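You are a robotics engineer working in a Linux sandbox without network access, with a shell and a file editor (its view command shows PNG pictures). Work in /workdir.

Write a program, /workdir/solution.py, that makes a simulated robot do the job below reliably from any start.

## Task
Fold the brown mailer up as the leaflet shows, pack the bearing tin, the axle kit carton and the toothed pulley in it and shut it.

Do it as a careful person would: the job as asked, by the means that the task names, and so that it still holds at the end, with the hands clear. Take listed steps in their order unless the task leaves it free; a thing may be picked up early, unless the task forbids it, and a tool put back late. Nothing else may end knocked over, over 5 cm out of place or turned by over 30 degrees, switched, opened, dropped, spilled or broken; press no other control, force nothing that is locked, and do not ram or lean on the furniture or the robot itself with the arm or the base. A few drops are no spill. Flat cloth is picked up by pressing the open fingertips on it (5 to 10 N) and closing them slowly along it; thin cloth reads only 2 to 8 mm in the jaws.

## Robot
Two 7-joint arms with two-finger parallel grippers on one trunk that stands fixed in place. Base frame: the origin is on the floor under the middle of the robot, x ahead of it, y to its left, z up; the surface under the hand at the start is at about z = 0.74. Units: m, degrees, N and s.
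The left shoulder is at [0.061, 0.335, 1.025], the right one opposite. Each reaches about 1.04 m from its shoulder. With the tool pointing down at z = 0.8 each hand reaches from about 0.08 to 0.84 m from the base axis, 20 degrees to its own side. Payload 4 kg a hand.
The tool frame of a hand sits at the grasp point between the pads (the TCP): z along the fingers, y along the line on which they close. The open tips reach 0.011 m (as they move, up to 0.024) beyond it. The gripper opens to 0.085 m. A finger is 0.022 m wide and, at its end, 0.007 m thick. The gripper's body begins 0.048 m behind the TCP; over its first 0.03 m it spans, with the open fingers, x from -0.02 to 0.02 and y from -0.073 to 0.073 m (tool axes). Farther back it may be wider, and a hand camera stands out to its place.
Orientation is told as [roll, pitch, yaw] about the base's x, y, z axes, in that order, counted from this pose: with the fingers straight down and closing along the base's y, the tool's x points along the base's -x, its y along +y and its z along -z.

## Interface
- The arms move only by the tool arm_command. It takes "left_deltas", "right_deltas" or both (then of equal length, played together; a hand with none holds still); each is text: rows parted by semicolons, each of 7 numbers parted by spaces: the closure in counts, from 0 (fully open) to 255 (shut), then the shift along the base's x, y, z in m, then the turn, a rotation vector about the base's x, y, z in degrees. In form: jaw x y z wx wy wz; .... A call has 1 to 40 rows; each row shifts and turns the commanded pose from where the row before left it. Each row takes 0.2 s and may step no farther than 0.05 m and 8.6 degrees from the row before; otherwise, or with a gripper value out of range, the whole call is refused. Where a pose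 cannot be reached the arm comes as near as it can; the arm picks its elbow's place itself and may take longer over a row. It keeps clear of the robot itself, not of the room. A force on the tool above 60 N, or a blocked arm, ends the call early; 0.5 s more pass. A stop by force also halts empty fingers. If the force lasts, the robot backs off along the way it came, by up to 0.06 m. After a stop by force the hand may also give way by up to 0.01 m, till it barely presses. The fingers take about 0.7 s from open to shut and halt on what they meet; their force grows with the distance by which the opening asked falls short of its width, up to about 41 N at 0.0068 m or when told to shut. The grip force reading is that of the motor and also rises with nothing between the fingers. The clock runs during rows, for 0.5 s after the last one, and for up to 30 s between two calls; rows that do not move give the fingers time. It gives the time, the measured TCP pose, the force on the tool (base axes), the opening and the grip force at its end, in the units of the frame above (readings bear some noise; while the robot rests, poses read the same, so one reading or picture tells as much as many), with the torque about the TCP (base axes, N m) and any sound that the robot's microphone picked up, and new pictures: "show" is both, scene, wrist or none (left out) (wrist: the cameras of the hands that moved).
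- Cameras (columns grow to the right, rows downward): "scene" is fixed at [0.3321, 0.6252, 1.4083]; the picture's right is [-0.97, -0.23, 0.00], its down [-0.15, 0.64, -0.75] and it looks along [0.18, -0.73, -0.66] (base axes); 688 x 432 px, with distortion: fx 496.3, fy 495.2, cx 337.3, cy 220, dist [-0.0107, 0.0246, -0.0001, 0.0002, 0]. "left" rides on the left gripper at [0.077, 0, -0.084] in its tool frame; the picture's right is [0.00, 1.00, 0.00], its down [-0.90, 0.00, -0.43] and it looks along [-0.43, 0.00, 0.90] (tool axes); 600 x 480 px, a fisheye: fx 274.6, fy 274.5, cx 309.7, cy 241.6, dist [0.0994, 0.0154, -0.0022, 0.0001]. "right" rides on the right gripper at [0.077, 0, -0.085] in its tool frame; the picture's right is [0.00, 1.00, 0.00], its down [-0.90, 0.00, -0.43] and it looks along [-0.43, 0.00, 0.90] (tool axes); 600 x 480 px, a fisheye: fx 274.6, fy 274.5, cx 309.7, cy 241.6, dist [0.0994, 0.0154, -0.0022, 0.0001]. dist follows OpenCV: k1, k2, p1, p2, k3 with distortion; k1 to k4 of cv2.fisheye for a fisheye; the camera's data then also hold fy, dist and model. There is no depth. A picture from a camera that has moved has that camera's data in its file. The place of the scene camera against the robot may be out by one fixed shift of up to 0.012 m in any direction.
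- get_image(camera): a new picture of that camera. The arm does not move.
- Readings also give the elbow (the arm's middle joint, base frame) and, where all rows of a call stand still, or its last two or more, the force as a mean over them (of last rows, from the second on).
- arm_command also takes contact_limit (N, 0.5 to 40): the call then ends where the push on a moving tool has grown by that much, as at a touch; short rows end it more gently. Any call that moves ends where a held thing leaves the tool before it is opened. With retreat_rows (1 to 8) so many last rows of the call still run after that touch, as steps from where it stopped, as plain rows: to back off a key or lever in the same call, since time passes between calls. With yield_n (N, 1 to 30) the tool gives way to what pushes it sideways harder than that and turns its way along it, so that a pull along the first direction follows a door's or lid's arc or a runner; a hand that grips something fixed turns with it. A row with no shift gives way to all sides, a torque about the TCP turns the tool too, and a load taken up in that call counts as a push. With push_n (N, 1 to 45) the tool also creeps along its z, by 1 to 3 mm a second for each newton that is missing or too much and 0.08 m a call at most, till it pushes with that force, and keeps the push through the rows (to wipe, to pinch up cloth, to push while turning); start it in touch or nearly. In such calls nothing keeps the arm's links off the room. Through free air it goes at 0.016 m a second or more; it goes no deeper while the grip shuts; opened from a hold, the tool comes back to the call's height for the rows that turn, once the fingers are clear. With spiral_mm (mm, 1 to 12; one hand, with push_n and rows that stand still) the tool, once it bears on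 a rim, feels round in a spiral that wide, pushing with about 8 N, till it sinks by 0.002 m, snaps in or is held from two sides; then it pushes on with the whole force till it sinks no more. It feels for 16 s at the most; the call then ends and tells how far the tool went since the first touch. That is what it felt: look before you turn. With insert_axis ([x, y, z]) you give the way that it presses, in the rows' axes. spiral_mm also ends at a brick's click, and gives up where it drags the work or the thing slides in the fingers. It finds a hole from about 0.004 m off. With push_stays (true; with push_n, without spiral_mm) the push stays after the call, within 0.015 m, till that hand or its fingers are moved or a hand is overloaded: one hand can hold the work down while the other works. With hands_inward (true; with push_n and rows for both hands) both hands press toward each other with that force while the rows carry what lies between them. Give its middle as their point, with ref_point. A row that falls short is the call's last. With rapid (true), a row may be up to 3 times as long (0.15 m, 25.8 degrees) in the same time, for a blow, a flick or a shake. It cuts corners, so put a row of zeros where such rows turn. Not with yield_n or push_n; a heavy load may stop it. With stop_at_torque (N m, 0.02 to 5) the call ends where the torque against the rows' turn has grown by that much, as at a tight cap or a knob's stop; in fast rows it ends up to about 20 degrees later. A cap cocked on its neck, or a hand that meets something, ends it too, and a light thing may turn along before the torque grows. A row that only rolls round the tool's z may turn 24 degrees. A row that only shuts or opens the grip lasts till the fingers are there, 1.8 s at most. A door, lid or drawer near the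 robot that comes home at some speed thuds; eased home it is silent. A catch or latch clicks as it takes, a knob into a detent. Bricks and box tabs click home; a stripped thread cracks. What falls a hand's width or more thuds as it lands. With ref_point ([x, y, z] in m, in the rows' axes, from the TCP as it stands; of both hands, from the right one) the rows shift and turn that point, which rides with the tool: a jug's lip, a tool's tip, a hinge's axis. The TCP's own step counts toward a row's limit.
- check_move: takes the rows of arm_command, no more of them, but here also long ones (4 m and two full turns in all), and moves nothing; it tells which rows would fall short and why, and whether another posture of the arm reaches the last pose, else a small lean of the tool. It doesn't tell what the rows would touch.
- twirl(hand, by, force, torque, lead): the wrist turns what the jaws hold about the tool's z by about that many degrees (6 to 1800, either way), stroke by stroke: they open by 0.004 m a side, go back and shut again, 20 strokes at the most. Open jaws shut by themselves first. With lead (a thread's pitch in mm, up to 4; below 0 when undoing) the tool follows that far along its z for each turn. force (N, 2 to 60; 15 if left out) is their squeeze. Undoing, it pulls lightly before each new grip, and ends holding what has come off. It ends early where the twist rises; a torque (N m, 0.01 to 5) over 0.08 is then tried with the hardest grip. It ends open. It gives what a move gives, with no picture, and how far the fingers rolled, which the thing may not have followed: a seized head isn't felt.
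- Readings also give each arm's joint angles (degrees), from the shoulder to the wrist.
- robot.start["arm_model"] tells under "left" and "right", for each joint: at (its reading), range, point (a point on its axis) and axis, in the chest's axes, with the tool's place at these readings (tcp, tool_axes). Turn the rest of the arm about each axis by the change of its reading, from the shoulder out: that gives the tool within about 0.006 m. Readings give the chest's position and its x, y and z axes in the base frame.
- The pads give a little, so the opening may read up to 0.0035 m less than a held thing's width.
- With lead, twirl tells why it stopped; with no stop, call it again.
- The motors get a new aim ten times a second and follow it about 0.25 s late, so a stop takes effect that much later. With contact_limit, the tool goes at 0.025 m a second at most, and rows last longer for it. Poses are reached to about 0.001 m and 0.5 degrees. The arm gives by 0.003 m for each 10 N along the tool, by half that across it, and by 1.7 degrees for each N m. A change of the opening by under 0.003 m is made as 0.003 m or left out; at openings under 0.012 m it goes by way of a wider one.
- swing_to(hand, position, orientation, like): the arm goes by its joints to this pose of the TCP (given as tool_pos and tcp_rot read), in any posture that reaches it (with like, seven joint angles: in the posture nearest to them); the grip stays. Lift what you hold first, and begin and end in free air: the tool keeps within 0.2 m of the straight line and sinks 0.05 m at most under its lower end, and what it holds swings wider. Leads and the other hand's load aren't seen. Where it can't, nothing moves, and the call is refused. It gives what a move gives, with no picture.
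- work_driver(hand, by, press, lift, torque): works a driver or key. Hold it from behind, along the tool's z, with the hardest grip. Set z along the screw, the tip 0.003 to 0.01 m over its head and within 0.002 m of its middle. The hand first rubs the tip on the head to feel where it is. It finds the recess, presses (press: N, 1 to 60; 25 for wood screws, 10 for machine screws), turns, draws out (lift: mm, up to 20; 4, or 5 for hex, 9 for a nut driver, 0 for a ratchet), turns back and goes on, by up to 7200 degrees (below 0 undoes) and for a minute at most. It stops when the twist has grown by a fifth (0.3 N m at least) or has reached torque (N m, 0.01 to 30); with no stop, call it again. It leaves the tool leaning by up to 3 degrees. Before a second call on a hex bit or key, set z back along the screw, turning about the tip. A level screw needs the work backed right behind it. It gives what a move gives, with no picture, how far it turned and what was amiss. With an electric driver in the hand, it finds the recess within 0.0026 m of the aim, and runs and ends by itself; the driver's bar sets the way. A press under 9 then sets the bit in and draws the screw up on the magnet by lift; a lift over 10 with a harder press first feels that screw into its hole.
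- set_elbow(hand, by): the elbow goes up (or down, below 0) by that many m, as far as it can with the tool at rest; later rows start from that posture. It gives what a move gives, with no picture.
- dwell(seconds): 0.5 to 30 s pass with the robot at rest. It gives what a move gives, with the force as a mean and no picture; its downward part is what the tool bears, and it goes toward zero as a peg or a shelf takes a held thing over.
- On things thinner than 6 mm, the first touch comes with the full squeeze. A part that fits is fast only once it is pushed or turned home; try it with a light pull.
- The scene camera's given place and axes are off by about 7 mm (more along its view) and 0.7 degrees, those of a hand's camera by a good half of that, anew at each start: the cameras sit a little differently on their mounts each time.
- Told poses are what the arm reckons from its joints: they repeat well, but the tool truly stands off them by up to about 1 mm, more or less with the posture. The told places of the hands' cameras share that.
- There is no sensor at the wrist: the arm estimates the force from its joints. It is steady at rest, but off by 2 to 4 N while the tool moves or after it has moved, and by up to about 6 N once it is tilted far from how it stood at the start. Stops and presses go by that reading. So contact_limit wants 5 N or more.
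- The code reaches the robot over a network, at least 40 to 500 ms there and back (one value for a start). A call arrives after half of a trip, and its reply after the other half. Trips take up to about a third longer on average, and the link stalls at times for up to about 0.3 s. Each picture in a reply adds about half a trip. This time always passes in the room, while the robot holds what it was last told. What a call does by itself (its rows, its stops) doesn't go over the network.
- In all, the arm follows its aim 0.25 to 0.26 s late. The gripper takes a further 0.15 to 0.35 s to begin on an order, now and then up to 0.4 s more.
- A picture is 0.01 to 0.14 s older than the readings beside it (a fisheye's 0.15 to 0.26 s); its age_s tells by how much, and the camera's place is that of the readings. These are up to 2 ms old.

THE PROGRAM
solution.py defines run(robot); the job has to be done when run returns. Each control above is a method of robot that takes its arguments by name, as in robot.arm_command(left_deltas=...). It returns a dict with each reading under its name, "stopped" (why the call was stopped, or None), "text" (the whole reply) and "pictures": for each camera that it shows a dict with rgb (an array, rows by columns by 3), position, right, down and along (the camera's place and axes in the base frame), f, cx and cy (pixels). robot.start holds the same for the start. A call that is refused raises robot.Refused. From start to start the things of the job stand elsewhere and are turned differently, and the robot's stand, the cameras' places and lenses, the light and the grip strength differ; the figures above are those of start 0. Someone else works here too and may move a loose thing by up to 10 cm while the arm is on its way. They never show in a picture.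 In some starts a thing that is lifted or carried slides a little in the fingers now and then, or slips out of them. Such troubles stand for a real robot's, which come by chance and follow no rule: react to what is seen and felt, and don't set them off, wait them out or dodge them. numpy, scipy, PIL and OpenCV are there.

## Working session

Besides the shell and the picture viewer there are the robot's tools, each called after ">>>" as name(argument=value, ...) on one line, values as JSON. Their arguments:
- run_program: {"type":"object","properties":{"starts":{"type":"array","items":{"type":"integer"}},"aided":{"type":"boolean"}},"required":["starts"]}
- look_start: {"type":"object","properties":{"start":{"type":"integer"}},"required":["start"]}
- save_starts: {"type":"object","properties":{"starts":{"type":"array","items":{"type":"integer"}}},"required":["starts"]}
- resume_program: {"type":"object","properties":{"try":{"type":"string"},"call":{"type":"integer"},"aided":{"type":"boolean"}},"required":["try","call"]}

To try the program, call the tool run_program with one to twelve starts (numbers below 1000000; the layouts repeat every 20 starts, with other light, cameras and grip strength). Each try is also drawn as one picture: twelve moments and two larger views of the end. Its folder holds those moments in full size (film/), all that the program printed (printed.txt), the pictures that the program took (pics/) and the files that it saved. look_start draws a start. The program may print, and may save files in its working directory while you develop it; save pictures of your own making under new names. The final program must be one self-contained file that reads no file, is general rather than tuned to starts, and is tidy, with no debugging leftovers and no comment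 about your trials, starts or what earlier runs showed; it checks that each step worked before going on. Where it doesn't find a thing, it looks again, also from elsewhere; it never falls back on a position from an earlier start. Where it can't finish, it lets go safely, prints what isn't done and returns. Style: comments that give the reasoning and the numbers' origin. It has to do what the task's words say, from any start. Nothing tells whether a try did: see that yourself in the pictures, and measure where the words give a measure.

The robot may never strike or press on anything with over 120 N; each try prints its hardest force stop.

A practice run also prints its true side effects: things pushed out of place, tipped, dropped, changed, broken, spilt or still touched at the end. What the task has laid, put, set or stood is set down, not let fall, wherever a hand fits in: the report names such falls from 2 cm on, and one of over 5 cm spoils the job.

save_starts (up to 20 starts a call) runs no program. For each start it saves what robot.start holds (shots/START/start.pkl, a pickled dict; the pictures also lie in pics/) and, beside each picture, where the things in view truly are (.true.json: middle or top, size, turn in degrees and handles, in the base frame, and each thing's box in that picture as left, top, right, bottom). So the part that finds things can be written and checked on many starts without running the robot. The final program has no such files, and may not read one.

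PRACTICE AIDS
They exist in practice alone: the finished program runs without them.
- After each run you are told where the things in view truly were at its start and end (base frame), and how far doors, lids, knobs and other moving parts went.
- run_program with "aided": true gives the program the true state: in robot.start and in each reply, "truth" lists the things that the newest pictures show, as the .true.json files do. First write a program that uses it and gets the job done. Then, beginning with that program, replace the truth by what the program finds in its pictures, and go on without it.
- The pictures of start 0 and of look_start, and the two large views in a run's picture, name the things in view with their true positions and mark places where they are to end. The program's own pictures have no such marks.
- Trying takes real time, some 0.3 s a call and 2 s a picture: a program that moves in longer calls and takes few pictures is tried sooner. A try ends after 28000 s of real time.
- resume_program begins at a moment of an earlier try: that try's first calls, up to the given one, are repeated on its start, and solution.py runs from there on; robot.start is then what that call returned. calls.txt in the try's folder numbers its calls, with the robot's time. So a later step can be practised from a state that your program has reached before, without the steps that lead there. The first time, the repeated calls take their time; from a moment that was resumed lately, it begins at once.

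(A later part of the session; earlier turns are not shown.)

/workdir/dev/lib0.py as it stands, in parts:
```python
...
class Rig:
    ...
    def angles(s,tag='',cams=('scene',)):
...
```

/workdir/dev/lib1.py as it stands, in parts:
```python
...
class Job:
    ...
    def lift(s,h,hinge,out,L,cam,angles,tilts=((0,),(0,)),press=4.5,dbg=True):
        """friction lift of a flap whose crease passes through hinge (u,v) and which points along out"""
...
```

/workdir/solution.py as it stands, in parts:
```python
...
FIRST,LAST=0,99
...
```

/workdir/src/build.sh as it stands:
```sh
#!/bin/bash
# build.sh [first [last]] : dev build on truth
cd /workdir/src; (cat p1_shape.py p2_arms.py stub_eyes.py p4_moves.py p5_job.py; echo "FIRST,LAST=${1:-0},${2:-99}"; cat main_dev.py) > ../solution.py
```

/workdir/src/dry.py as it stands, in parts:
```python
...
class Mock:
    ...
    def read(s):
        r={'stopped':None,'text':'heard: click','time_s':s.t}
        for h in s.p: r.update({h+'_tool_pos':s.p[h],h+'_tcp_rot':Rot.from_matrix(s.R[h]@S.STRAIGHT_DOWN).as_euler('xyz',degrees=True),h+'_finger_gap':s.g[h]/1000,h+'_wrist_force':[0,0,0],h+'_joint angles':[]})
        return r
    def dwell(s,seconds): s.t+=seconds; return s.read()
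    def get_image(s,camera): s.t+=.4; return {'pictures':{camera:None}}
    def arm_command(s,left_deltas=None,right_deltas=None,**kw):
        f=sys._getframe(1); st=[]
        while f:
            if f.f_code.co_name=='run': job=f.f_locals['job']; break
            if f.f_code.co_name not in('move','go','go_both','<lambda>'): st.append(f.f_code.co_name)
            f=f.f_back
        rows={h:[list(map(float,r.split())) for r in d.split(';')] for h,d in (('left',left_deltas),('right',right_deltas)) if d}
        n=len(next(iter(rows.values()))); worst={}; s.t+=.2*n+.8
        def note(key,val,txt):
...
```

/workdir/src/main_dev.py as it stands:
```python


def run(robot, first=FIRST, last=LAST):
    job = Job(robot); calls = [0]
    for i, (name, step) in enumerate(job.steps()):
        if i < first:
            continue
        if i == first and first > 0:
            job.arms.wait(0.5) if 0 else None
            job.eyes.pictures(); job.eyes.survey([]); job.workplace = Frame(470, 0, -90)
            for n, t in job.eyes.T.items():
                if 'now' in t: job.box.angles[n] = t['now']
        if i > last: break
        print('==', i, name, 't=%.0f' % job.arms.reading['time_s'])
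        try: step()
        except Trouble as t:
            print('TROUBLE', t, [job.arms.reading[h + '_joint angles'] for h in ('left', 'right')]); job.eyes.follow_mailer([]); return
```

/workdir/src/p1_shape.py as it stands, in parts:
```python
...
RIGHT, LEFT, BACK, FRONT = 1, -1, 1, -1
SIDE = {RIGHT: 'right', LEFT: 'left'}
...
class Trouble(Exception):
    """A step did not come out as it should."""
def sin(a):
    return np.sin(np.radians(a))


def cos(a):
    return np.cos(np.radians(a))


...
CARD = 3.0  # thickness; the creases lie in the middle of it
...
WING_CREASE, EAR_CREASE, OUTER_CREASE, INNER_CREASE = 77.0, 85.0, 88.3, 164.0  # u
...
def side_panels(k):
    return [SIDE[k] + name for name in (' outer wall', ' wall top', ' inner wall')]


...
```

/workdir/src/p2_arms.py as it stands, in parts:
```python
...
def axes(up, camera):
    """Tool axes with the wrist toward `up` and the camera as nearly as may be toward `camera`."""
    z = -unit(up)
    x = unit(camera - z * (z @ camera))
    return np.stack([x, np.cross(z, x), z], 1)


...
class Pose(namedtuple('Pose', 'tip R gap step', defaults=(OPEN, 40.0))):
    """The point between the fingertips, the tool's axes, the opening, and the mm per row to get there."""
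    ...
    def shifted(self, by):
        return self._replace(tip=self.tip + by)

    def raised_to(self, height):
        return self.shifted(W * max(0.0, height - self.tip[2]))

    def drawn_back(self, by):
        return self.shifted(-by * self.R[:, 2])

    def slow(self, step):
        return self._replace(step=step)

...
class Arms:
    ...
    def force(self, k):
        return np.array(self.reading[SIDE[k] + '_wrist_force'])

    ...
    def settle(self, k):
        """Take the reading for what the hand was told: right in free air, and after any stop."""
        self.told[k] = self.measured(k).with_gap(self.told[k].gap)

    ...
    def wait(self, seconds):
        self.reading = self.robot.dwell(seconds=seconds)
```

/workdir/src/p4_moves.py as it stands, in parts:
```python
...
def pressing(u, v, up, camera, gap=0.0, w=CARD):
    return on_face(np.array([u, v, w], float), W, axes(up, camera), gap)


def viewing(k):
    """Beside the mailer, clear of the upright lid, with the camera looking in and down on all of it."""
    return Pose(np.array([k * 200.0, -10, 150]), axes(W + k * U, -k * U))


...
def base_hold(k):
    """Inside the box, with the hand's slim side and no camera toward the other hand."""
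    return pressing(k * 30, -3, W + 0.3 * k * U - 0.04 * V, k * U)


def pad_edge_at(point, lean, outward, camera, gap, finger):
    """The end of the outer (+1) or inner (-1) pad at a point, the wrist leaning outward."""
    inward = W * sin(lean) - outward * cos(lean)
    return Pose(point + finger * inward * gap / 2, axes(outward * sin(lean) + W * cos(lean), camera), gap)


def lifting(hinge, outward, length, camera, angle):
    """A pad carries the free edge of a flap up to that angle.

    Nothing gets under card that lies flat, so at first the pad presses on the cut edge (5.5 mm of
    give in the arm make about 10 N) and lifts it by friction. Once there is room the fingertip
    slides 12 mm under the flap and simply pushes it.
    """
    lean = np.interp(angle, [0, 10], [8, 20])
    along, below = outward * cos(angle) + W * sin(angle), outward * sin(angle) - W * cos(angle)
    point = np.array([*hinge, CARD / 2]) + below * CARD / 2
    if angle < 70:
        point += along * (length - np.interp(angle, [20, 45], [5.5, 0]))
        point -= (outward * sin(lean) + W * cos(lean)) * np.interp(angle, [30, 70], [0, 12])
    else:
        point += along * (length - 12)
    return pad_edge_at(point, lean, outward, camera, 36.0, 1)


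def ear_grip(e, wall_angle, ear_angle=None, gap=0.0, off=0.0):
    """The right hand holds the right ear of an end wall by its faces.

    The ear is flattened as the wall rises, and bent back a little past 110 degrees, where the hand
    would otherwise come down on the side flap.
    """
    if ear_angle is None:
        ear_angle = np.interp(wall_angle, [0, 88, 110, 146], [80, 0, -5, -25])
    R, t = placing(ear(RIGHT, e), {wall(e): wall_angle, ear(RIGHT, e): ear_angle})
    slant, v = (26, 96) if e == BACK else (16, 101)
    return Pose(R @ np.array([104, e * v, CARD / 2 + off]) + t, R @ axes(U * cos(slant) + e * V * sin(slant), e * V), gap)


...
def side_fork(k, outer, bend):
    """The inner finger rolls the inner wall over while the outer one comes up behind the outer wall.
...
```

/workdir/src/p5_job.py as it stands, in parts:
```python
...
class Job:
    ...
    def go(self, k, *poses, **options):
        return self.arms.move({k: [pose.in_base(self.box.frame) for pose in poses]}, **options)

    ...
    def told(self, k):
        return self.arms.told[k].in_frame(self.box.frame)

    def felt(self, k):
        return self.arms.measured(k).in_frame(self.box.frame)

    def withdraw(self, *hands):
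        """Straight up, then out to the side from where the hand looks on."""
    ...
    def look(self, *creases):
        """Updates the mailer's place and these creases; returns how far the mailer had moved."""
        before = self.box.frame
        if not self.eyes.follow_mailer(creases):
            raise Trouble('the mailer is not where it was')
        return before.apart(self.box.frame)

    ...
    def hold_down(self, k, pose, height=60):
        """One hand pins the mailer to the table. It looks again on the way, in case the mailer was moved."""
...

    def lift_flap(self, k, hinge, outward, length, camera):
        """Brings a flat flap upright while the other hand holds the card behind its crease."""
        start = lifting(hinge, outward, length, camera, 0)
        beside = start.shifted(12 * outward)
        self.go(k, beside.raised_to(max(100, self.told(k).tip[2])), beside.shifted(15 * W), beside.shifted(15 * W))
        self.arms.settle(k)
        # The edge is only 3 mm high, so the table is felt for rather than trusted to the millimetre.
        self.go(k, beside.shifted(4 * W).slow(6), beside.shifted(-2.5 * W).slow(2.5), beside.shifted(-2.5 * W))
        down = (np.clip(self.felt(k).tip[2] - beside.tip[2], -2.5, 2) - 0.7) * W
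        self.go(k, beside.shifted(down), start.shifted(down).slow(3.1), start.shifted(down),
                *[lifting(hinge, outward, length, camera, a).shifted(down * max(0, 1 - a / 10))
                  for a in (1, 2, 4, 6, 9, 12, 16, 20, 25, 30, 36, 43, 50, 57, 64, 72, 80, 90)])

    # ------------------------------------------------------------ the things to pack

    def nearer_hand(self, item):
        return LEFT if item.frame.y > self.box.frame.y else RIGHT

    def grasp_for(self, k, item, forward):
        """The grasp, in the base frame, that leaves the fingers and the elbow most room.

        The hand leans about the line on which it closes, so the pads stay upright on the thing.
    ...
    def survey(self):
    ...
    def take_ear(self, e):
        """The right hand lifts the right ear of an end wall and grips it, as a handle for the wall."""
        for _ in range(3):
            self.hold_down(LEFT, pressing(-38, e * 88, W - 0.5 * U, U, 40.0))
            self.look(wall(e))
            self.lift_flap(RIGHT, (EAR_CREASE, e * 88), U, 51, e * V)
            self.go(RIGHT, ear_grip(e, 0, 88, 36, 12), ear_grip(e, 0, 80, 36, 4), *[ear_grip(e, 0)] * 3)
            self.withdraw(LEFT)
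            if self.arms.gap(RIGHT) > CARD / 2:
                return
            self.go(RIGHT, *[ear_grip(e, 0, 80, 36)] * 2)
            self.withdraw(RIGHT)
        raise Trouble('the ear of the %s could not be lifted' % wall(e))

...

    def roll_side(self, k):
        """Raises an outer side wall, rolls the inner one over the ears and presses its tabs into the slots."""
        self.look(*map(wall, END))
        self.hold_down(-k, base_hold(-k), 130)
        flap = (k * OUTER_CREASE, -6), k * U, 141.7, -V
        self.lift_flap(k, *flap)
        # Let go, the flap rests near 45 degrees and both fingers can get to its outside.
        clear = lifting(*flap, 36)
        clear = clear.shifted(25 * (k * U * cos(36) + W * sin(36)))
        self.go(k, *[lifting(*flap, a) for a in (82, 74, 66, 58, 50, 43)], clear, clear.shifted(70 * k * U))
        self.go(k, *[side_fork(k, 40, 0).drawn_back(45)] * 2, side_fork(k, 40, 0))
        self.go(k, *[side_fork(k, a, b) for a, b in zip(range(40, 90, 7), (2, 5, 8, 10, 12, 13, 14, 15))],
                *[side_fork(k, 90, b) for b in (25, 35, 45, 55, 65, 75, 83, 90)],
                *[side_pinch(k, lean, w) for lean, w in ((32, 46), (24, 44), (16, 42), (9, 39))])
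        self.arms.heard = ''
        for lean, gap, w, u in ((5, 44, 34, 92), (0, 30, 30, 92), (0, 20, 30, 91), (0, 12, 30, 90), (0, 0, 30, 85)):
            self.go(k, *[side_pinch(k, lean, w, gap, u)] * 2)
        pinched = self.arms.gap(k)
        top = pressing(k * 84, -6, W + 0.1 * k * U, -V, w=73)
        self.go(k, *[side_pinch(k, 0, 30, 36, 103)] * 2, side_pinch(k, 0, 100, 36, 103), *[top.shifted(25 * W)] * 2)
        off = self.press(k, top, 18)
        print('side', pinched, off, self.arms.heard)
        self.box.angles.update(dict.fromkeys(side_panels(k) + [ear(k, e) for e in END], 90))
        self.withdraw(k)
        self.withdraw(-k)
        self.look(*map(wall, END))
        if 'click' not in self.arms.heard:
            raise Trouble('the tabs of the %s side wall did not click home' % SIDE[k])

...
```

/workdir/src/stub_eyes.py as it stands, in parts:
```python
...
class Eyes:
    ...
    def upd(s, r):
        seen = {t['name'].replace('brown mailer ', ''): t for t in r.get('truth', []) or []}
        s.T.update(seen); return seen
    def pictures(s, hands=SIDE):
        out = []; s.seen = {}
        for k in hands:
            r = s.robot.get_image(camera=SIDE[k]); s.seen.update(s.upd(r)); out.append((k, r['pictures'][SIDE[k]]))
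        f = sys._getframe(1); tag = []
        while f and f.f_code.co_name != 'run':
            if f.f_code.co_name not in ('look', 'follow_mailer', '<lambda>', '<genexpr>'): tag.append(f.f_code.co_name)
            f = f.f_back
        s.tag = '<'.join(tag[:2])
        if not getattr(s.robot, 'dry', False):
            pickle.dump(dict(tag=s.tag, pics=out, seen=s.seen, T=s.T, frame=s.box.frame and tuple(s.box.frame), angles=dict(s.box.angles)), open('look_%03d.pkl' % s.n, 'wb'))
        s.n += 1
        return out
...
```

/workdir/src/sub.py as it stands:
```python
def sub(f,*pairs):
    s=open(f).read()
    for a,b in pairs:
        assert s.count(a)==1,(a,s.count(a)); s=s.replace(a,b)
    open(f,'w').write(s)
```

>>> run_program(starts=[10], aided=true)

```text
start 10: the program ran to its end; ended at 443 s after 180 calls; force stops 0; side effects: none; picture: runs/023_start10/film.png
truly, at the start (base frame, m): brown mailer middle [0.463, 0.014, 0.741], turned -86.0 degrees; bearing tin middle [0.413, 0.363, 0.748], turned -91.0 degrees; brown mailer inside top [0.467, 0.015, 0.743], turned -86.0 degrees; axle kit carton middle [0.435, -0.304, 0.748], turned -79.0 degrees; toothed pulley middle [0.547, -0.26, 0.748], turned -85.0 degrees; brown mailer right inner wall middle [0.477, -0.183, 0.741], turned to 0.0 degrees (shut 90.0, open 0.0); brown mailer right wall top middle [0.474, -0.146, 0.741], turned to 0.0 degrees (shut 90.0, open 0.0); brown mailer left inner wall middle [0.448, 0.212, 0.741], turned to 0.0 degrees (shut 90.0, open 0.0); brown mailer right outer wall middle [0.472, -0.108, 0.741], turned to -0.0 degrees (shut 90.0, open 0.0); brown mailer left wall top middle [0.451, 0.175, 0.741], turned to 0.0 degrees (shut 90.0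, open 0.0); brown mailer left outer wall middle [0.454, 0.137, 0.741], turned to -0.0 degrees (shut 90.0, open 0.0); brown mailer left back ear middle [0.544, 0.131, 0.741], turned to 0.0 degrees (shut 90.0, open 0.0); brown mailer right front ear middle [0.381, -0.102, 0.741], turned to -0.0 degrees (shut 90.0, open 0.0); brown mailer right back ear middle [0.56, -0.089, 0.741], turned to 0.0 degrees (shut 90.0, open 0.0); brown mailer left lid wing middle [0.635, 0.13, 0.741], turned to 0.0 degrees (shut 90.0, open 0.0); brown mailer left front ear middle [0.365, 0.117, 0.741], turned to -0.0 degrees (shut 90.0, open 0.0)
truly, at the end (base frame, m): brown mailer middle [0.473, -0.001, 0.741], turned -90.0 degrees; bearing tin middle [0.413, 0.363, 0.748], turned -91.0 degrees; brown mailer inside top [0.477, -0.001, 0.743], turned -90.0 degrees; axle kit carton middle [0.441, -0.36, 0.748], turned -79.0 degrees; toothed pulley middle [0.54, -0.339, 0.748], turned -85.0 degrees; brown mailer right inner wall middle [0.473, -0.199, 0.746], turned to -0.7 degrees (shut 90.0, open 0.0); brown mailer left inner wall middle [0.473, 0.197, 0.742], turned to 0.2 degrees (shut 90.0, open 0.0); brown mailer left lid wing middle [0.563, 0.102, 0.86], turned to 0.1 degrees (shut 90.0, open 0.0); brown mailer right lid wing middle [0.562, -0.104, 0.86], turned to 0.3 degrees (shut 90.0, open 0.0); brown mailer right wall top middle [0.473, -0.162, 0.745], turned to -1.0 degrees (shut 90.0, open 0.0); brown mailer left wall top middle [0.473, 0.16, 0.742], turned to -0.2 degrees (shut 90.0, open 0.0); brown mailer left front ear middle [0.44, 0.081, 0.776], turned to 97.2 degrees (shut 90.0, open 0.0); brown mailer left outer wall middle [0.473, 0.122, 0.742], turned to 0.1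 degrees (shut 90.0, open 0.0); brown mailer right outer wall middle [0.473, -0.124, 0.743], turned to 3.0 degrees (shut 90.0, open 0.0); brown mailer right front ear middle [0.439, -0.084, 0.776], turned to 94.2 degrees (shut 90.0, open 0.0); brown mailer left back ear middle [0.517, 0.082, 0.781], turned to 94.4 degrees (shut 90.0, open 0.0)
truly, parts that move: brown mailer right inner wall turns from 90 (shut) to 0 (open) degrees: 0 at the start, -0.7 to 0.4 on the way, -0.7 at the end; brown mailer right wall top turns from 90 (shut) to 0 (open) degrees: 0 at the start, -1.1 to 0 on the way, -1 at the end; brown mailer left inner wall turns from 90 (shut) to 0 (open) degrees: 0 at the start, 0 to 0.8 on the way, 0.2 at the end; brown mailer right outer wall turns from 90 (shut) to 0 (open) degrees: -0 at the start, -0.4 to 3 on the way, 3 at the end; brown mailer left wall top turns from 90 (shut) to 0 (open) degrees: 0 at the start, -0.4 to 0.4 on the way, -0.2 at the end; brown mailer left outer wall turns from 90 (shut) to 0 (open) degrees: -0 at the start, -1.7 to 0.2 on the way, 0.1 at the end; brown mailer left back ear turns from 90 (shut) to 0 (open) degrees: 0 at the start, -19.2 to 158.9 on the way, 94.4 at the end; brown mailer right front ear turns from 90 (shut) to 0 (open) degrees: -0 at the start, -26 to 162.8 on the way, 94.2 at the end
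== 0 find the things t=0
== 1 lay the blank square t=10
== 2 raise the back wall t=54
== 3 raise the front wall t=130
== 4 fold the right ears in t=205
== 5 fold the left ears in t=276
== 6 roll the right side wall in t=379
side 2.9 -14.650103742696672 
TROUBLE the tabs of the right side wall did not click home [[-52.2, 54.6, -63.9, 111.4, 3.8, 38.3, 88.8], [-53.5, 56.4, -65.7, 110.8, 6.3, 39.7, 86.9]]
```

```bash
cd /workdir; cat runs/023_start10/printed.txt | cut -c1-150; ls runs/023_start10 | head -5; ls runs/023_start10/* | grep -c pkl; sed -n '150,182p' runs/023_start10/calls.txt | tr '\n' ';' | sed 's/arm_command/A/g;s/get_image/I/g'
```

```text
== 0 find the things t=0
== 1 lay the blank square t=10
== 2 raise the back wall t=54
== 3 raise the front wall t=130
== 4 fold the right ears in t=205
== 5 fold the left ears in t=276
== 6 roll the right side wall in t=379
side 2.9 -14.650103742696672 
TROUBLE the tabs of the right side wall did not click home [[-52.2, 54.6, -63.9, 111.4, 3.8, 38.3, 88.8], [-53.5, 56.4, -65.7, 110.8, 6.3, 39.7, 86.9]
calls.txt
film
film.png
pics
printed.txt
0
150 375.1 s A;151 375.3 s I;152 375.7 s I;153 379.0 s A;154 379.2 s I;155 379.6 s I;156 386.9 s A;157 387.2 s I;158 387.6 s I;159 389.5 s A;160 391.3 s A;161 396.2 s A;162 398.4 s A;163 403.9 s A;164 407.3 s A;165 410.6 s A;166 415.5 s A;167 416.7 s A;168 418.4 s A;169 420.0 s A;170 421.2 s A;171 422.9 s A;172 425.9 s A;173 427.3 s A;174 429.0 s A;175 433.2 s A;176 441.0 s A;177 441.2 s I;178 441.6 s I;179 442.0 s I;180 442.4 s I;
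```

View /workdir/runs/023_start10/film.png

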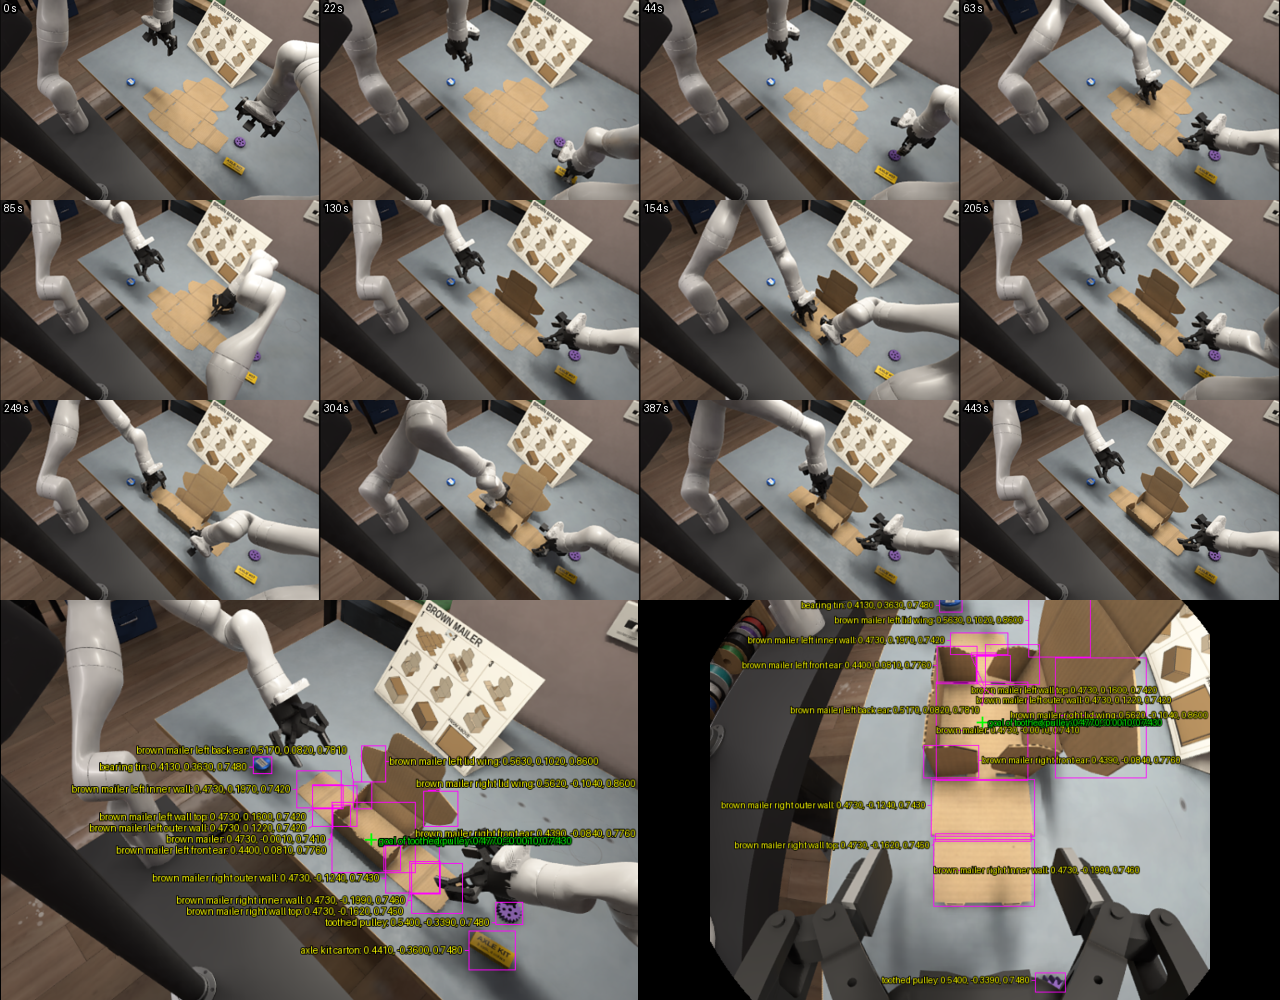

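```bash
cd /workdir
cd src; sed -i "s/getattr(s.robot, 'dry', False)/type(s.robot).__name__ == 'Mock'/g; s/if not type(s.robot).__name__ == 'Mock'/if type(s.robot).__name__ != 'Mock'/" stub_eyes.py
python3 - <<'E'
from sub import sub
s=open('p4_moves.py').read()
a=s.index('def lifting('); b=s.index('def ear_grip(')
s=s[:a]+'''def lifting(hinge, outward, length, angle, lean):
    """Where the end of a finger has to be to carry the free edge of a flap up to that angle.

    Nothing gets under card that lies flat, so at first the finger presses on the cut edge (5 mm of
    give in the arm make about 10 N) and lifts it by friction. Once there is room the fingertip
    slides 12 mm under the flap and simply pushes it.
    """
    along, below = outward * cos(angle) + W * sin(angle), outward * sin(angle) - W * cos(angle)
    point = np.array([*hinge, CARD / 2]) + below * CARD / 2
    if angle >= 70:
        return point + along * (length - 12)
    point += along * (length - np.interp(angle, [20, 45], [5.3, 0]))
    return point - (outward * sin(lean) + W * cos(lean)) * np.interp(angle, [30, 70], [0, 12])


def ear_lift(e, angle):
    """The outer pad of the half-open right hand lifts an ear, which so ends up between the fingers."""
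    lean = np.interp(angle, [0, 10], [8, 20])
    return pad_edge_at(lifting((EAR_CREASE, e * 88), U, 51, angle, lean), lean, U, e * V, 36.0, 1)


def side_lift(k, angle):
    """The narrow side of the shut fingers lifts a side flap with its three panels.

    The fingers start upright: leaning out they would press below the middle of the card, and the
    chain of panels would hump up and slip off.
    """
    lean = np.interp(angle, [0, 2, 14], [-1, 0, 18])
    R = axes(k * U * sin(lean) + W * cos(lean), -k * U)
    return Pose(lifting((k * OUTER_CREASE, -10), k * U, 141.7, angle, lean) - 11 * R[:, 0], R, 0.0)


'''+s[b:]
open('p4_moves.py','w').write(s)
s=open('p5_job.py').read()
a=s.index('    def lift_flap('); b=s.index('    # ------------------------------------------------------------ the things to pack')
s=s[:a]+'''    def lift_flap(self, k, lift):
        """Brings a flat flap upright while the other hand holds the card behind its crease."""
        start = lift(0)
        beside = start.shifted(12 * k * U)
        self.go(k, beside.raised_to(max(100, self.told(k).tip[2])), beside.shifted(15 * W), beside.shifted(15 * W))
        self.arms.settle(k)
        # The edge is only 3 mm high, so the table is felt for rather than trusted to the millimetre.
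        self.go(k, beside.shifted(4 * W).slow(6), beside.shifted(-2.5 * W).slow(2.5), beside.shifted(-2.5 * W))
        down = (np.clip(self.felt(k).tip[2] - beside.tip[2], -2.5, 2) - 0.7) * W
        self.go(k, beside.shifted(down), start.shifted(down).slow(3.1), start.shifted(down))
        print('edge', down[2].round(1), self.felt(k).tip - start.tip, self.arms.force(k))
        self.go(k, *[lift(a).shifted(down * max(0, 1 - a / 10))
                     for a in (1, 2, 4, 6, 9, 12, 16, 20, 25, 30, 36, 43, 50, 57, 64, 72, 80, 90)])

'''+s[b:]
open('p5_job.py','w').write(s)
sub('p5_job.py',("self.lift_flap(RIGHT, (EAR_CREASE, e * 88), U, 51, e * V)","self.lift_flap(RIGHT, lambda a: ear_lift(e, a))"),
("""        flap = (k * OUTER_CREASE, -6), k * U, 141.7, -V
        self.lift_flap(k, *flap)
        # Let go, the flap rests near 45 degrees and both fingers can get to its outside.
        clear = lifting(*flap, 36)
        clear = clear.shifted(25 * (k * U * cos(36) + W * sin(36)))
        self.go(k, *[lifting(*flap, a) for a in (82, 74, 66, 58, 50, 43)], clear, clear.shifted(70 * k * U))
        self.go(k, *[side_fork(k, 40, 0).drawn_back(45)] * 2, side_fork(k, 40, 0))
""","""        self.raise_side(k)
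        self.go(k, viewing(k).shifted(70 * k * U), *[side_fork(k, 40, 0).drawn_back(45)] * 2, side_fork(k, 40, 0))
"""),
("""    def roll_side(self, k):
""","""    def raise_side(self, k):
        \"\"\"Lifted upright and let go, a side flap rests near 45 degrees, where the fingers can get to its outside.\"\"\"
        outer = side_panels(k)[0]
        for _ in range(4):
            self.look(outer)
            self.lift_flap(k, lambda a: side_lift(k, a))
            self.look()
            clear = side_lift(k, 38).shifted(28 * (k * U * cos(38) + W * sin(38)))
            self.go(k, *[side_lift(k, a) for a in (82, 74, 66, 58, 50, 43)], clear, clear.raised_to(160))
            self.box.angles[outer] = 45
            self.withdraw(k)
            self.look(outer)
            if self.box.angles[outer] > 33:
                return
        raise Trouble('the %s could not be lifted' % outer)

    def roll_side(self, k):
"""))
sub('main_dev.py',("job.arms.wait(0.5) if 0 else None\n","job.eyes.upd(robot.get_image(camera='scene'))\n"),("job = Job(robot); calls = [0]","if 'left_tool_pos' not in robot.start: robot.start.update(robot.dwell(seconds=0.5))\n    job = Job(robot)"),
("            for n, t in job.eyes.T.items():","            job.box.angles.update(PRESET)\n            for n, t in job.eyes.T.items():"),("def run(robot, first","PRESET={}\ndef run(robot, first"))
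E
./build.sh 6; python3 dry.py 10 0 7 | cut -c1-150 | grep -A9 "== 6"
```

```text
== 6 roll the right side wall in t=363
   press<hold_down 5 l lid=6/link@4 l FW=6/link@4
   press<hold_down 5 l FW=6/link@0 l lid=6/link@0
edge -3.2 [-0.   0.  -3.2] [0 0 0]
   roll_side 21 r RIW=-1/link@6 HANDS=16@20
   roll_side 2 HANDS=20@0
   roll_side 2 HANDS=18@0
   roll_side 2 HANDS=23@0
   roll_side 2 HANDS=26@0
   roll_side 2 r RFE=-1/foll@0 HANDS=28@0
```

>>> resume_program(try="023_start10", call=153, aided=true)

```text
start 10: the program ran to its end; ended at 448 s after 38 calls; force stops 0; side effects: none; picture: runs/024_start10/film.png
truly, at the start (base frame, m): brown mailer middle [0.463, 0.014, 0.741], turned -86.0 degrees; bearing tin middle [0.413, 0.363, 0.748], turned -91.0 degrees; brown mailer inside top [0.467, 0.015, 0.743], turned -86.0 degrees; axle kit carton middle [0.435, -0.304, 0.748], turned -79.0 degrees; toothed pulley middle [0.547, -0.26, 0.748], turned -85.0 degrees; brown mailer right inner wall middle [0.477, -0.183, 0.741], turned to 0.0 degrees (shut 90.0, open 0.0); brown mailer right wall top middle [0.474, -0.146, 0.741], turned to 0.0 degrees (shut 90.0, open 0.0); brown mailer left inner wall middle [0.448, 0.212, 0.741], turned to 0.0 degrees (shut 90.0, open 0.0); brown mailer right outer wall middle [0.472, -0.108, 0.741], turned to -0.0 degrees (shut 90.0, open 0.0); brown mailer left wall top middle [0.451, 0.175, 0.741], turned to 0.0 degrees (shut 90.0, open 0.0); brown mailer left outer wall middle [0.454, 0.137, 0.741], turned to -0.0 degrees (shut 90.0, open 0.0); brown mailer left back ear middle [0.544, 0.131, 0.741], turned to 0.0 degrees (shut 90.0, open 0.0); brown mailer right front ear middle [0.381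, -0.102, 0.741], turned to -0.0 degrees (shut 90.0, open 0.0); brown mailer right back ear middle [0.56, -0.089, 0.741], turned to 0.0 degrees (shut 90.0, open 0.0); brown mailer left lid wing middle [0.635, 0.13, 0.741], turned to 0.0 degrees (shut 90.0, open 0.0); brown mailer left front ear middle [0.365, 0.117, 0.741], turned to -0.0 degrees (shut 90.0, open 0.0)
truly, at the end (base frame, m): brown mailer middle [0.473, -0.001, 0.741], turned -90.0 degrees; bearing tin middle [0.413, 0.363, 0.748], turned -91.0 degrees; brown mailer inside top [0.477, -0.001, 0.743], turned -90.0 degrees; axle kit carton middle [0.441, -0.36, 0.748], turned -79.0 degrees; toothed pulley middle [0.54, -0.339, 0.748], turned -85.0 degrees; brown mailer left inner wall middle [0.474, 0.197, 0.742], turned to 0.2 degrees (shut 90.0, open 0.0); brown mailer right inner wall middle [0.472, -0.199, 0.742], turned to -1.3 degrees (shut 90.0, open 0.0); brown mailer left lid wing middle [0.563, 0.102, 0.86], turned to 0.1 degrees (shut 90.0, open 0.0); brown mailer right lid wing middle [0.562, -0.104, 0.861], turned to 0.3 degrees (shut 90.0, open 0.0); brown mailer left wall top middle [0.473, 0.16, 0.742], turned to -0.2 degrees (shut 90.0, open 0.0); brown mailer right wall top middle [0.472, -0.162, 0.743], turned to -0.4 degrees (shut 90.0, open 0.0); brown mailer left outer wall middle [0.473, 0.122, 0.742], turned to 0.1 degrees (shut 90.0, open 0.0); brown mailer left front ear middle [0.44, 0.081, 0.776], turned to 97.2 degrees (shut 90.0, open 0.0); brown mailer right front ear middle [0.439, -0.085, 0.776], turned to 91.6 degrees (shut 90.0, open 0.0); brown mailer right outer wall middle [0.472, -0.124, 0.742], turned to 0.8 degrees (shut 90.0, open 0.0); brown mailer left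 back ear middle [0.517, 0.082, 0.781], turned to 94.4 degrees (shut 90.0, open 0.0)
truly, parts that move: brown mailer right inner wall turns from 90 (shut) to 0 (open) degrees: 0 at the start, -1.3 to 0.4 on the way, -1.3 at the end; brown mailer right wall top turns from 90 (shut) to 0 (open) degrees: 0 at the start, -0.5 to 0 on the way, -0.4 at the end; brown mailer left inner wall turns from 90 (shut) to 0 (open) degrees: 0 at the start, 0 to 0.8 on the way, 0.2 at the end; brown mailer right outer wall turns from 90 (shut) to 0 (open) degrees: -0 at the start, -0.4 to 0.9 on the way, 0.8 at the end; brown mailer left wall top turns from 90 (shut) to 0 (open) degrees: 0 at the start, -0.4 to 0.4 on the way, -0.2 at the end; brown mailer left outer wall turns from 90 (shut) to 0 (open) degrees: -0 at the start, -1.7 to 0.2 on the way, 0.1 at the end; brown mailer left back ear turns from 90 (shut) to 0 (open) degrees: 0 at the start, -19.2 to 158.9 on the way, 94.4 at the end; brown mailer right front ear turns from 90 (shut) to 0 (open) degrees: -0 at the start, -26 to 162.8 on the way, 91.6 at the end
== 6 roll the right side wall in t=379
1 roll_side LFE=97 RBE=94 RFE=96 | 471 1 -90 
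2 hold_down<roll_side BW=71 FW=87 LBE=94 lid=8 | 471 1 -90 
3 raise_side<roll_side  | 472 0 -90 
edge -0.7 [6.3 0.8 0. ] [  1.6 -10.9   1.1]
4 raise_side<roll_side  | 472 0 -90 
5 raise_side<roll_side  | 472 0 -90 
side 3.2 -16.26706465785793 
6 roll_side RFE=92 | 473 -1 -90 
TROUBLE the tabs of the right side wall did not click home [[-52.3, 55.1, -64.2, 111.1, 3.8, 38.3, 88.8], [-55.1, 60.8, -71.7, 110.5, 16.4, 40.7, 77.0]]
7   | 473 -1 -90
```

```bash
cd /workdir; grep -n "" runs/020_start10/printed.txt | cut -c1-190 | head -24
cd src; cat > x1.py <<'E'
def run(robot):
    if 'left_tool_pos' not in robot.start: robot.start.update(robot.dwell(seconds=0.5))
    job=Job(robot); E=job.eyes; E.upd(robot.get_image(camera='scene')); E.pictures(); E.survey([])
    def ang(k):
        seen={}
        for c in ('scene',SIDE[k]): seen.update(E.upd(robot.get_image(camera=c)))
        return [seen[n]['now'] if n in seen else None for n in side_panels(k)]
    k=1
    job.hold_down(-k, base_hold(-k), 130); job.look()
    def pad(a):
        lean=np.interp(a,[0,10],[8,20]); return pad_edge_at(lifting((k*OUTER_CREASE,-6),k*U,141.7,a,lean),lean,k*U,-V,36.,1)
    for name,lift,less,seq in (('x',lambda a:side_lift(k,a),0,(0.5,1,1.5,2.2,4)),('pad',pad,0,(0.5,1,1.5,2.2,4)),('pad',pad,3,(1,2,4,7))):
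        start=lift(0); beside=start.shifted(12*k*U)
        job.go(k,job.told(k).raised_to(60),beside.raised_to(60),beside.shifted(15*W),beside.shifted(15*W)); job.arms.settle(k)
        job.go(k,beside.shifted(4*W).slow(6),beside.shifted(-0.7*W).slow(2.5),beside.shifted(-.7*W),start.shifted(-.7*W+less*k*U).slow(3.1),start.shifted(-.7*W+less*k*U))
        print(name,less,'edge',job.felt(k).tip-start.tip,job.arms.force(k),ang(k))
        for a in seq:
            p=lift(a).shifted(less*k*U); job.go(k,p); print('  ',a,job.felt(k).tip-p.tip,job.arms.force(k),ang(k))
        job.go(k,job.told(k).shifted(20*k*U),job.told(k).shifted(20*k*U+40*W))
        P=pressing(k*165,0,W,-V,60.); job.go(k,P.shifted(40*W),P.shifted(-1*W).slow(8),P.shifted(40*W))
E
(cat p1_shape.py p2_arms.py stub_eyes.py p4_moves.py p5_job.py x1.py) > ../solution.py
```

```text
1:hold t=320.4 | l e=[0.0 0.0 0.0] 0.0d F=[-4.1, 5.8, 20.2] g=0.0855 | r e=[-0.3 0.0 0.2] 0.1d F=[-0.8, 0.7, -0.3] g=0.0000
2:push t=326.2 | l e=[0.3 -0.2 0.0] 0.1d F=[-3.0, 4.5, 19.8] g=0.0855 | r e=[-0.3 -0.6 0.0] 0.3d F=[-1.0, 0.4, -2.3] g=0.0000
3:top BW=69 FW=92 LBE=-6 LFE=-8 LIW=1 RBE=93 RFE=95 | M ([0.459, 0.01, 0.742], -84.0, 0)
4:rest BW=69 FW=87 LBE=-6 LFE=-8 LIW=1 RBE=93 RFE=95 | M ([0.459, 0.01, 0.742], -84.0, 0)
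5:push t=337.0 | l e=[0.5 -0.4 0.0] 0.1d F=[-2.6, 4.1, 19.7] g=0.0855 | r e=[0.4 -1.0 -0.2] 0.3d F=[2.0, -0.1, 0.1] g=0.0000
6:top BW=92 FW=87 LBE=-6 LFE=-8 LIW=1 LWT=-1 lid=1 | M ([0.459, 0.01, 0.742], -84.0, 0)
7:rest BW=85 FW=87 LBE=-6 LFE=-8 LIW=1 LWT=-1 lid=1 | M ([0.459, 0.01, 0.742], -84.0, 0)
8: BW=85 FW=87 LBE=-6 LFE=-8 LIW=1 LWT=-1 lid=1 | M ([0.459, 0.009, 0.742], -84.0, 0)
9:hold t=356.2 | l e=[0.0 0.0 0.0] 0.0d F=[-4.7, 3.7, 20.7] g=0.0000 | r e=[0.2 -1.4 -0.3] 0.2d F=[1.2, 1.0, -0.8] g=0.0360
10:edge t=359.7 | l e=[0.1 0.0 0.1] 0.2d F=[-3.4, 2.4, 18.4] g=0.0000 | r e=[0.9 -4.9 1.2] 0.6d F=[0.0, -7.5, 6.8] g=0.0372
11:lift t=361.7 | l e=[0.2 0.0 0.1] 0.1d F=[-3.3, 2.5, 18.3] g=0.0000 | r e=[0.6 -3.4 -0.8] 0.5d F=[-1.8, -3.7, -0.8] g=0.0368
12: BW=85 FW=87 LBE=-6 LFE=-8 LWT=-1 lid=1 RFE=95 RIW=7 ROW=4 RWT=8 | M ([0.46, 0.009, 0.741], -84.0, 0)
13:lift t=364.1 | l e=[0.2 -0.1 0.0] 0.1d F=[-3.0, 3.6, 19.9] g=0.0000 | r e=[0.0 -1.2 -0.2] 0.3d F=[0.1, -2.6, -0.5] g=0.0364
14: BW=85 FW=87 LBE=-6 LFE=-8 LWT=-1 lid=1 RIW=10 ROW=32 RWT=11 | M ([0.46, 0.009, 0.741], -84.0, 0)
15:lift t=366.6 | l e=[0.3 -0.1 0.0] 0.2d F=[-3.0, 3.3, 20.4] g=0.0000 | r e=[0.1 -0.8 -0.8] 0.2d F=[-0.7, -3.0, 0.5] g=0.0360
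16: BW=85 FW=87 LBE=-6 LFE=-8 LWT=-1 lid=1 RIW=6 ROW=83 RWT=7 | M ([0.46, 0.009, 0.741], -84.0, 0)
17:over t=369.9 | l e=[0.4 0.2 0.0] 0.9d F=[-3.0, 5.0, 19.4] g=0.0000 | r e=[2.3 -4.7 5.9] 0.8d F=[1.5, -9.8, 14.7] g=0.0368
18: BW=85 FW=87 LBE=-6 LFE=-8 lid=1 RFE=95 RIW=13 ROW=90 RWT=57 | M ([0.46, 0.009, 0.741], -84.0, 0)
19:roof BW=85 FW=87 LBE=-6 LFE=-8 LWT=-1 lid=1 RIW=1 ROW=46 RWT=27 | M ([0.46, 0.009, 0.741], -84.0, 0)
20:fork1 t=378.3 | l e=[0.7 -0.3 0.0] 0.4d F=[-3.1, 3.1, 18.7] g=0.0000 | r e=[1.4 0.8 11.8] 0.6d F=[-3.5, -4.7, 26.7] g=0.0664
21: BW=84 FW=87 LBE=-6 LFE=-8 RBE=93 RFE=95 RIW=1 ROW=86 RWT=27 | M ([0.46, 0.009, 0.741], -84.0, 0)
22:fork2 t=381.2 | l e=[0.8 -0.2 0.0] 0.5d F=[-3.6, 3.0, 18.7] g=0.0000 | r e=[1.2 0.3 6.9] 0.7d F=[-1.4, -2.0, 12.8] g=0.0709
23: BW=84 FW=87 LBE=-6 LFE=-8 RBE=93 RFE=95 RIW=14 ROW=84 RWT=62 | M ([0.46, 0.009, 0.741], -84.0, 0)
24:pinch42 t=383.0 | l e=[0.8 -0.3 0.0] 0.4d F=[-3.3, 3.0, 18.8] g=0.0000 | r e=[1.3 -0.1 6.3] 0.8d F=[1.1, 0.0, 12.9] g=0.0712
```

>>> resume_program(try="023_start10", call=153, aided=true)

```text
start 10: the program ran to its end; ended at 450 s after 70 calls; force stops 0; side effects: spares mailer is still touched; picture: runs/025_start10/film.png
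truly, at the start (base frame, m): brown mailer middle [0.463, 0.014, 0.741], turned -86.0 degrees; bearing tin middle [0.413, 0.363, 0.748], turned -91.0 degrees; brown mailer inside top [0.467, 0.015, 0.743], turned -86.0 degrees; axle kit carton middle [0.435, -0.304, 0.748], turned -79.0 degrees; toothed pulley middle [0.547, -0.26, 0.748], turned -85.0 degrees; brown mailer right inner wall middle [0.477, -0.183, 0.741], turned to 0.0 degrees (shut 90.0, open 0.0); brown mailer right wall top middle [0.474, -0.146, 0.741], turned to 0.0 degrees (shut 90.0, open 0.0); brown mailer left inner wall middle [0.448, 0.212, 0.741], turned to 0.0 degrees (shut 90.0, open 0.0); brown mailer right outer wall middle [0.472, -0.108, 0.741], turned to -0.0 degrees (shut 90.0, open 0.0); brown mailer left wall top middle [0.451, 0.175, 0.741], turned to 0.0 degrees (shut 90.0, open 0.0); brown mailer left outer wall middle [0.454, 0.137, 0.741], turned to -0.0 degrees (shut 90.0, open 0.0); brown mailer left back ear middle [0.544, 0.131, 0.741], turned to 0.0 degrees (shut 90.0, open 0.0); brown mailer right front ear middle [0.381, -0.102, 0.741], turned to -0.0 degrees (shut 90.0, open 0.0); brown mailer right back ear middle [0.56, -0.089, 0.741], turned to 0.0 degrees (shut 90.0, open 0.0); brown mailer left lid wing middle [0.635, 0.13, 0.741], turned to 0.0 degrees (shut 90.0, open 0.0); brown mailer left front ear middle [0.365, 0.117, 0.741], turned to -0.0 degrees (shut 90.0, open 0.0)
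truly, at the end (base frame, m): brown mailer middle [0.473, -0.001, 0.741], turned -90.0 degrees; bearing tin middle [0.413, 0.363, 0.748], turned -91.0 degrees; brown mailer inside top [0.477, -0.001, 0.743], turned -90.0 degrees; axle kit carton middle [0.441, -0.36, 0.748], turned -79.0 degrees; toothed pulley middle [0.54, -0.339, 0.748], turned -85.0 degrees; brown mailer left front ear middle [0.44, 0.081, 0.776], turned to 97.1 degrees (shut 90.0, open 0.0); brown mailer right wall top middle [0.473, -0.161, 0.742], turned to 0.7 degrees (shut 90.0, open 0.0); brown mailer front wall middle [0.415, 0.0, 0.776], turned to 86.5 degrees (shut 90.0, open 0.0); brown mailer left back ear middle [0.517, 0.082, 0.781], turned to 94.4 degrees (shut 90.0, open 0.0); brown mailer right inner wall middle [0.473, -0.199, 0.742], turned to 0.8 degrees (shut 90.0, open 0.0); brown mailer right outer wall middle [0.473, -0.124, 0.741], turned to 0.0 degrees (shut 90.0, open 0.0); brown mailer back wall middle [0.541, -0.001, 0.774], turned to 71.0 degrees (shut 90.0, open 0.0); brown mailer left outer wall middle [0.474, 0.122, 0.742], turned to 0.1 degrees (shut 90.0, open 0.0); brown mailer right front ear middle [0.44, -0.083, 0.776], turned to 96.4 degrees (shut 90.0, open 0.0); brown mailer right back ear middle [0.517, -0.084, 0.781], turned to 93.8 degrees (shut 90.0, open 0.0); brown mailer right lid wing middle [0.563, -0.104, 0.861], turned to 0.3 degrees (shut 90.0, open 0.0)
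truly, parts that move: brown mailer right inner wall turns from 90 (shut) to 0 (open) degrees: 0 at the start, 0 to 3.5 on the way, 0.8 at the end; brown mailer right wall top turns from 90 (shut) to 0 (open) degrees: 0 at the start, -0.3 to 3.7 on the way, 0.7 at the end; brown mailer left inner wall turns from 90 (shut) to 0 (open) degrees: 0 at the start, 0 to 0.2 on the way, 0.2 at the end; brown mailer right outer wall turns from 90 (shut) to 0 (open) degrees: -0 at the start, -0 to 3 on the way, 0 at the end; brown mailer left wall top turns from 90 (shut) to 0 (open) degrees: 0 at the start, -0.2 to 0 on the way, -0.2 at the end; brown mailer left outer wall turns from 90 (shut) to 0 (open) degrees: -0 at the start, -0 to 0.2 on the way, 0.1 at the end; brown mailer left back ear turns from 90 (shut) to 0 (open) degrees: 0 at the start, 0 to 94.5 on the way, 94.4 at the end; brown mailer right front ear turns from 90 (shut) to 0 (open) degrees: -0 at the start, -0 to 96.4 on the way, 96.4 at the end
1 hold_down BW=71 FW=87 LBE=94 LFE=97 lid=8 RFE=96 | 471 1 -90 
2  RBE=94 | 473 0 -90 
x 0 edge [ 6.6 -0.4 -0.1] [  1.2 -12.1   2.3] [0.0, -0.3, 0.3]
   0.5 [ 6.5 -0.4 -1.2] [  1.7 -12.   -0.2] [0.0, -0.3, 0.3]
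   1 [ 6.3 -0.3 -1.2] [  1.3 -11.5  -2. ] [-0.0, 0.4, 0.4]
   1.5 [ 6.6 -0.3 -1.1] [  0.3 -10.5  -2.2] [0.0, 0.9, 0.9]
   2.2 [ 6.4 -0.5 -1.3] [ 1.2 -9.5 -0.7] [0.3, 1.4, 1.3]
   4 [ 6.  -0.6 -0.7] [ 0.8 -8.2 -0.6] [0.4, 3.3, 3.1]
pad 0 edge [ 5.  -0.   0.4] [-0.7 -8.9  3.5] [-0.0, 0.2, 0.4]
   0.5 [ 5.   0.  -0.6] [-1.5 -9.3 -0.1] [0.0, 0.2, 0.4]
   1 [ 4.9 -0.5 -1. ] [-1.  -8.5 -0.4] [0.3, 0.4, 0.4]
   1.5 [ 4.8 -0.  -1. ] [ 0.5 -8.1 -0.7] [0.4, 0.7, 0.7]
   2.2 [ 4.9 -0.2 -0.3] [ 1.3 -7.1 -0.4] [0.7, 1.5, 1.4]
   4 [ 4.7 -0.2 -0.5] [ 0.3 -8.  -0.4] [0.7, 3.2, 3.2]
pad 3 edge [ 5.7 -0.   0.7] [-0.3 -5.8  2.6] [0.0, 0.2, 0.3]
   1 [ 2.7  0.  -0.2] [-0.4 -4.9 -2. ] [0.5, 0.2, 0.3]
   2 [ 2.6 -0.1  0. ] [-0.1 -3.6 -0.9] [1.2, 0.7, 0.5]
   4 [2.2 0.3 0.2] [-0.1 -1.8 -0.2] [2.1, 1.6, 1.4]
   7 [2.2 0.3 0.2] [ 1.4 -3.  -1. ] [3.0, 3.7, 3.5]
```

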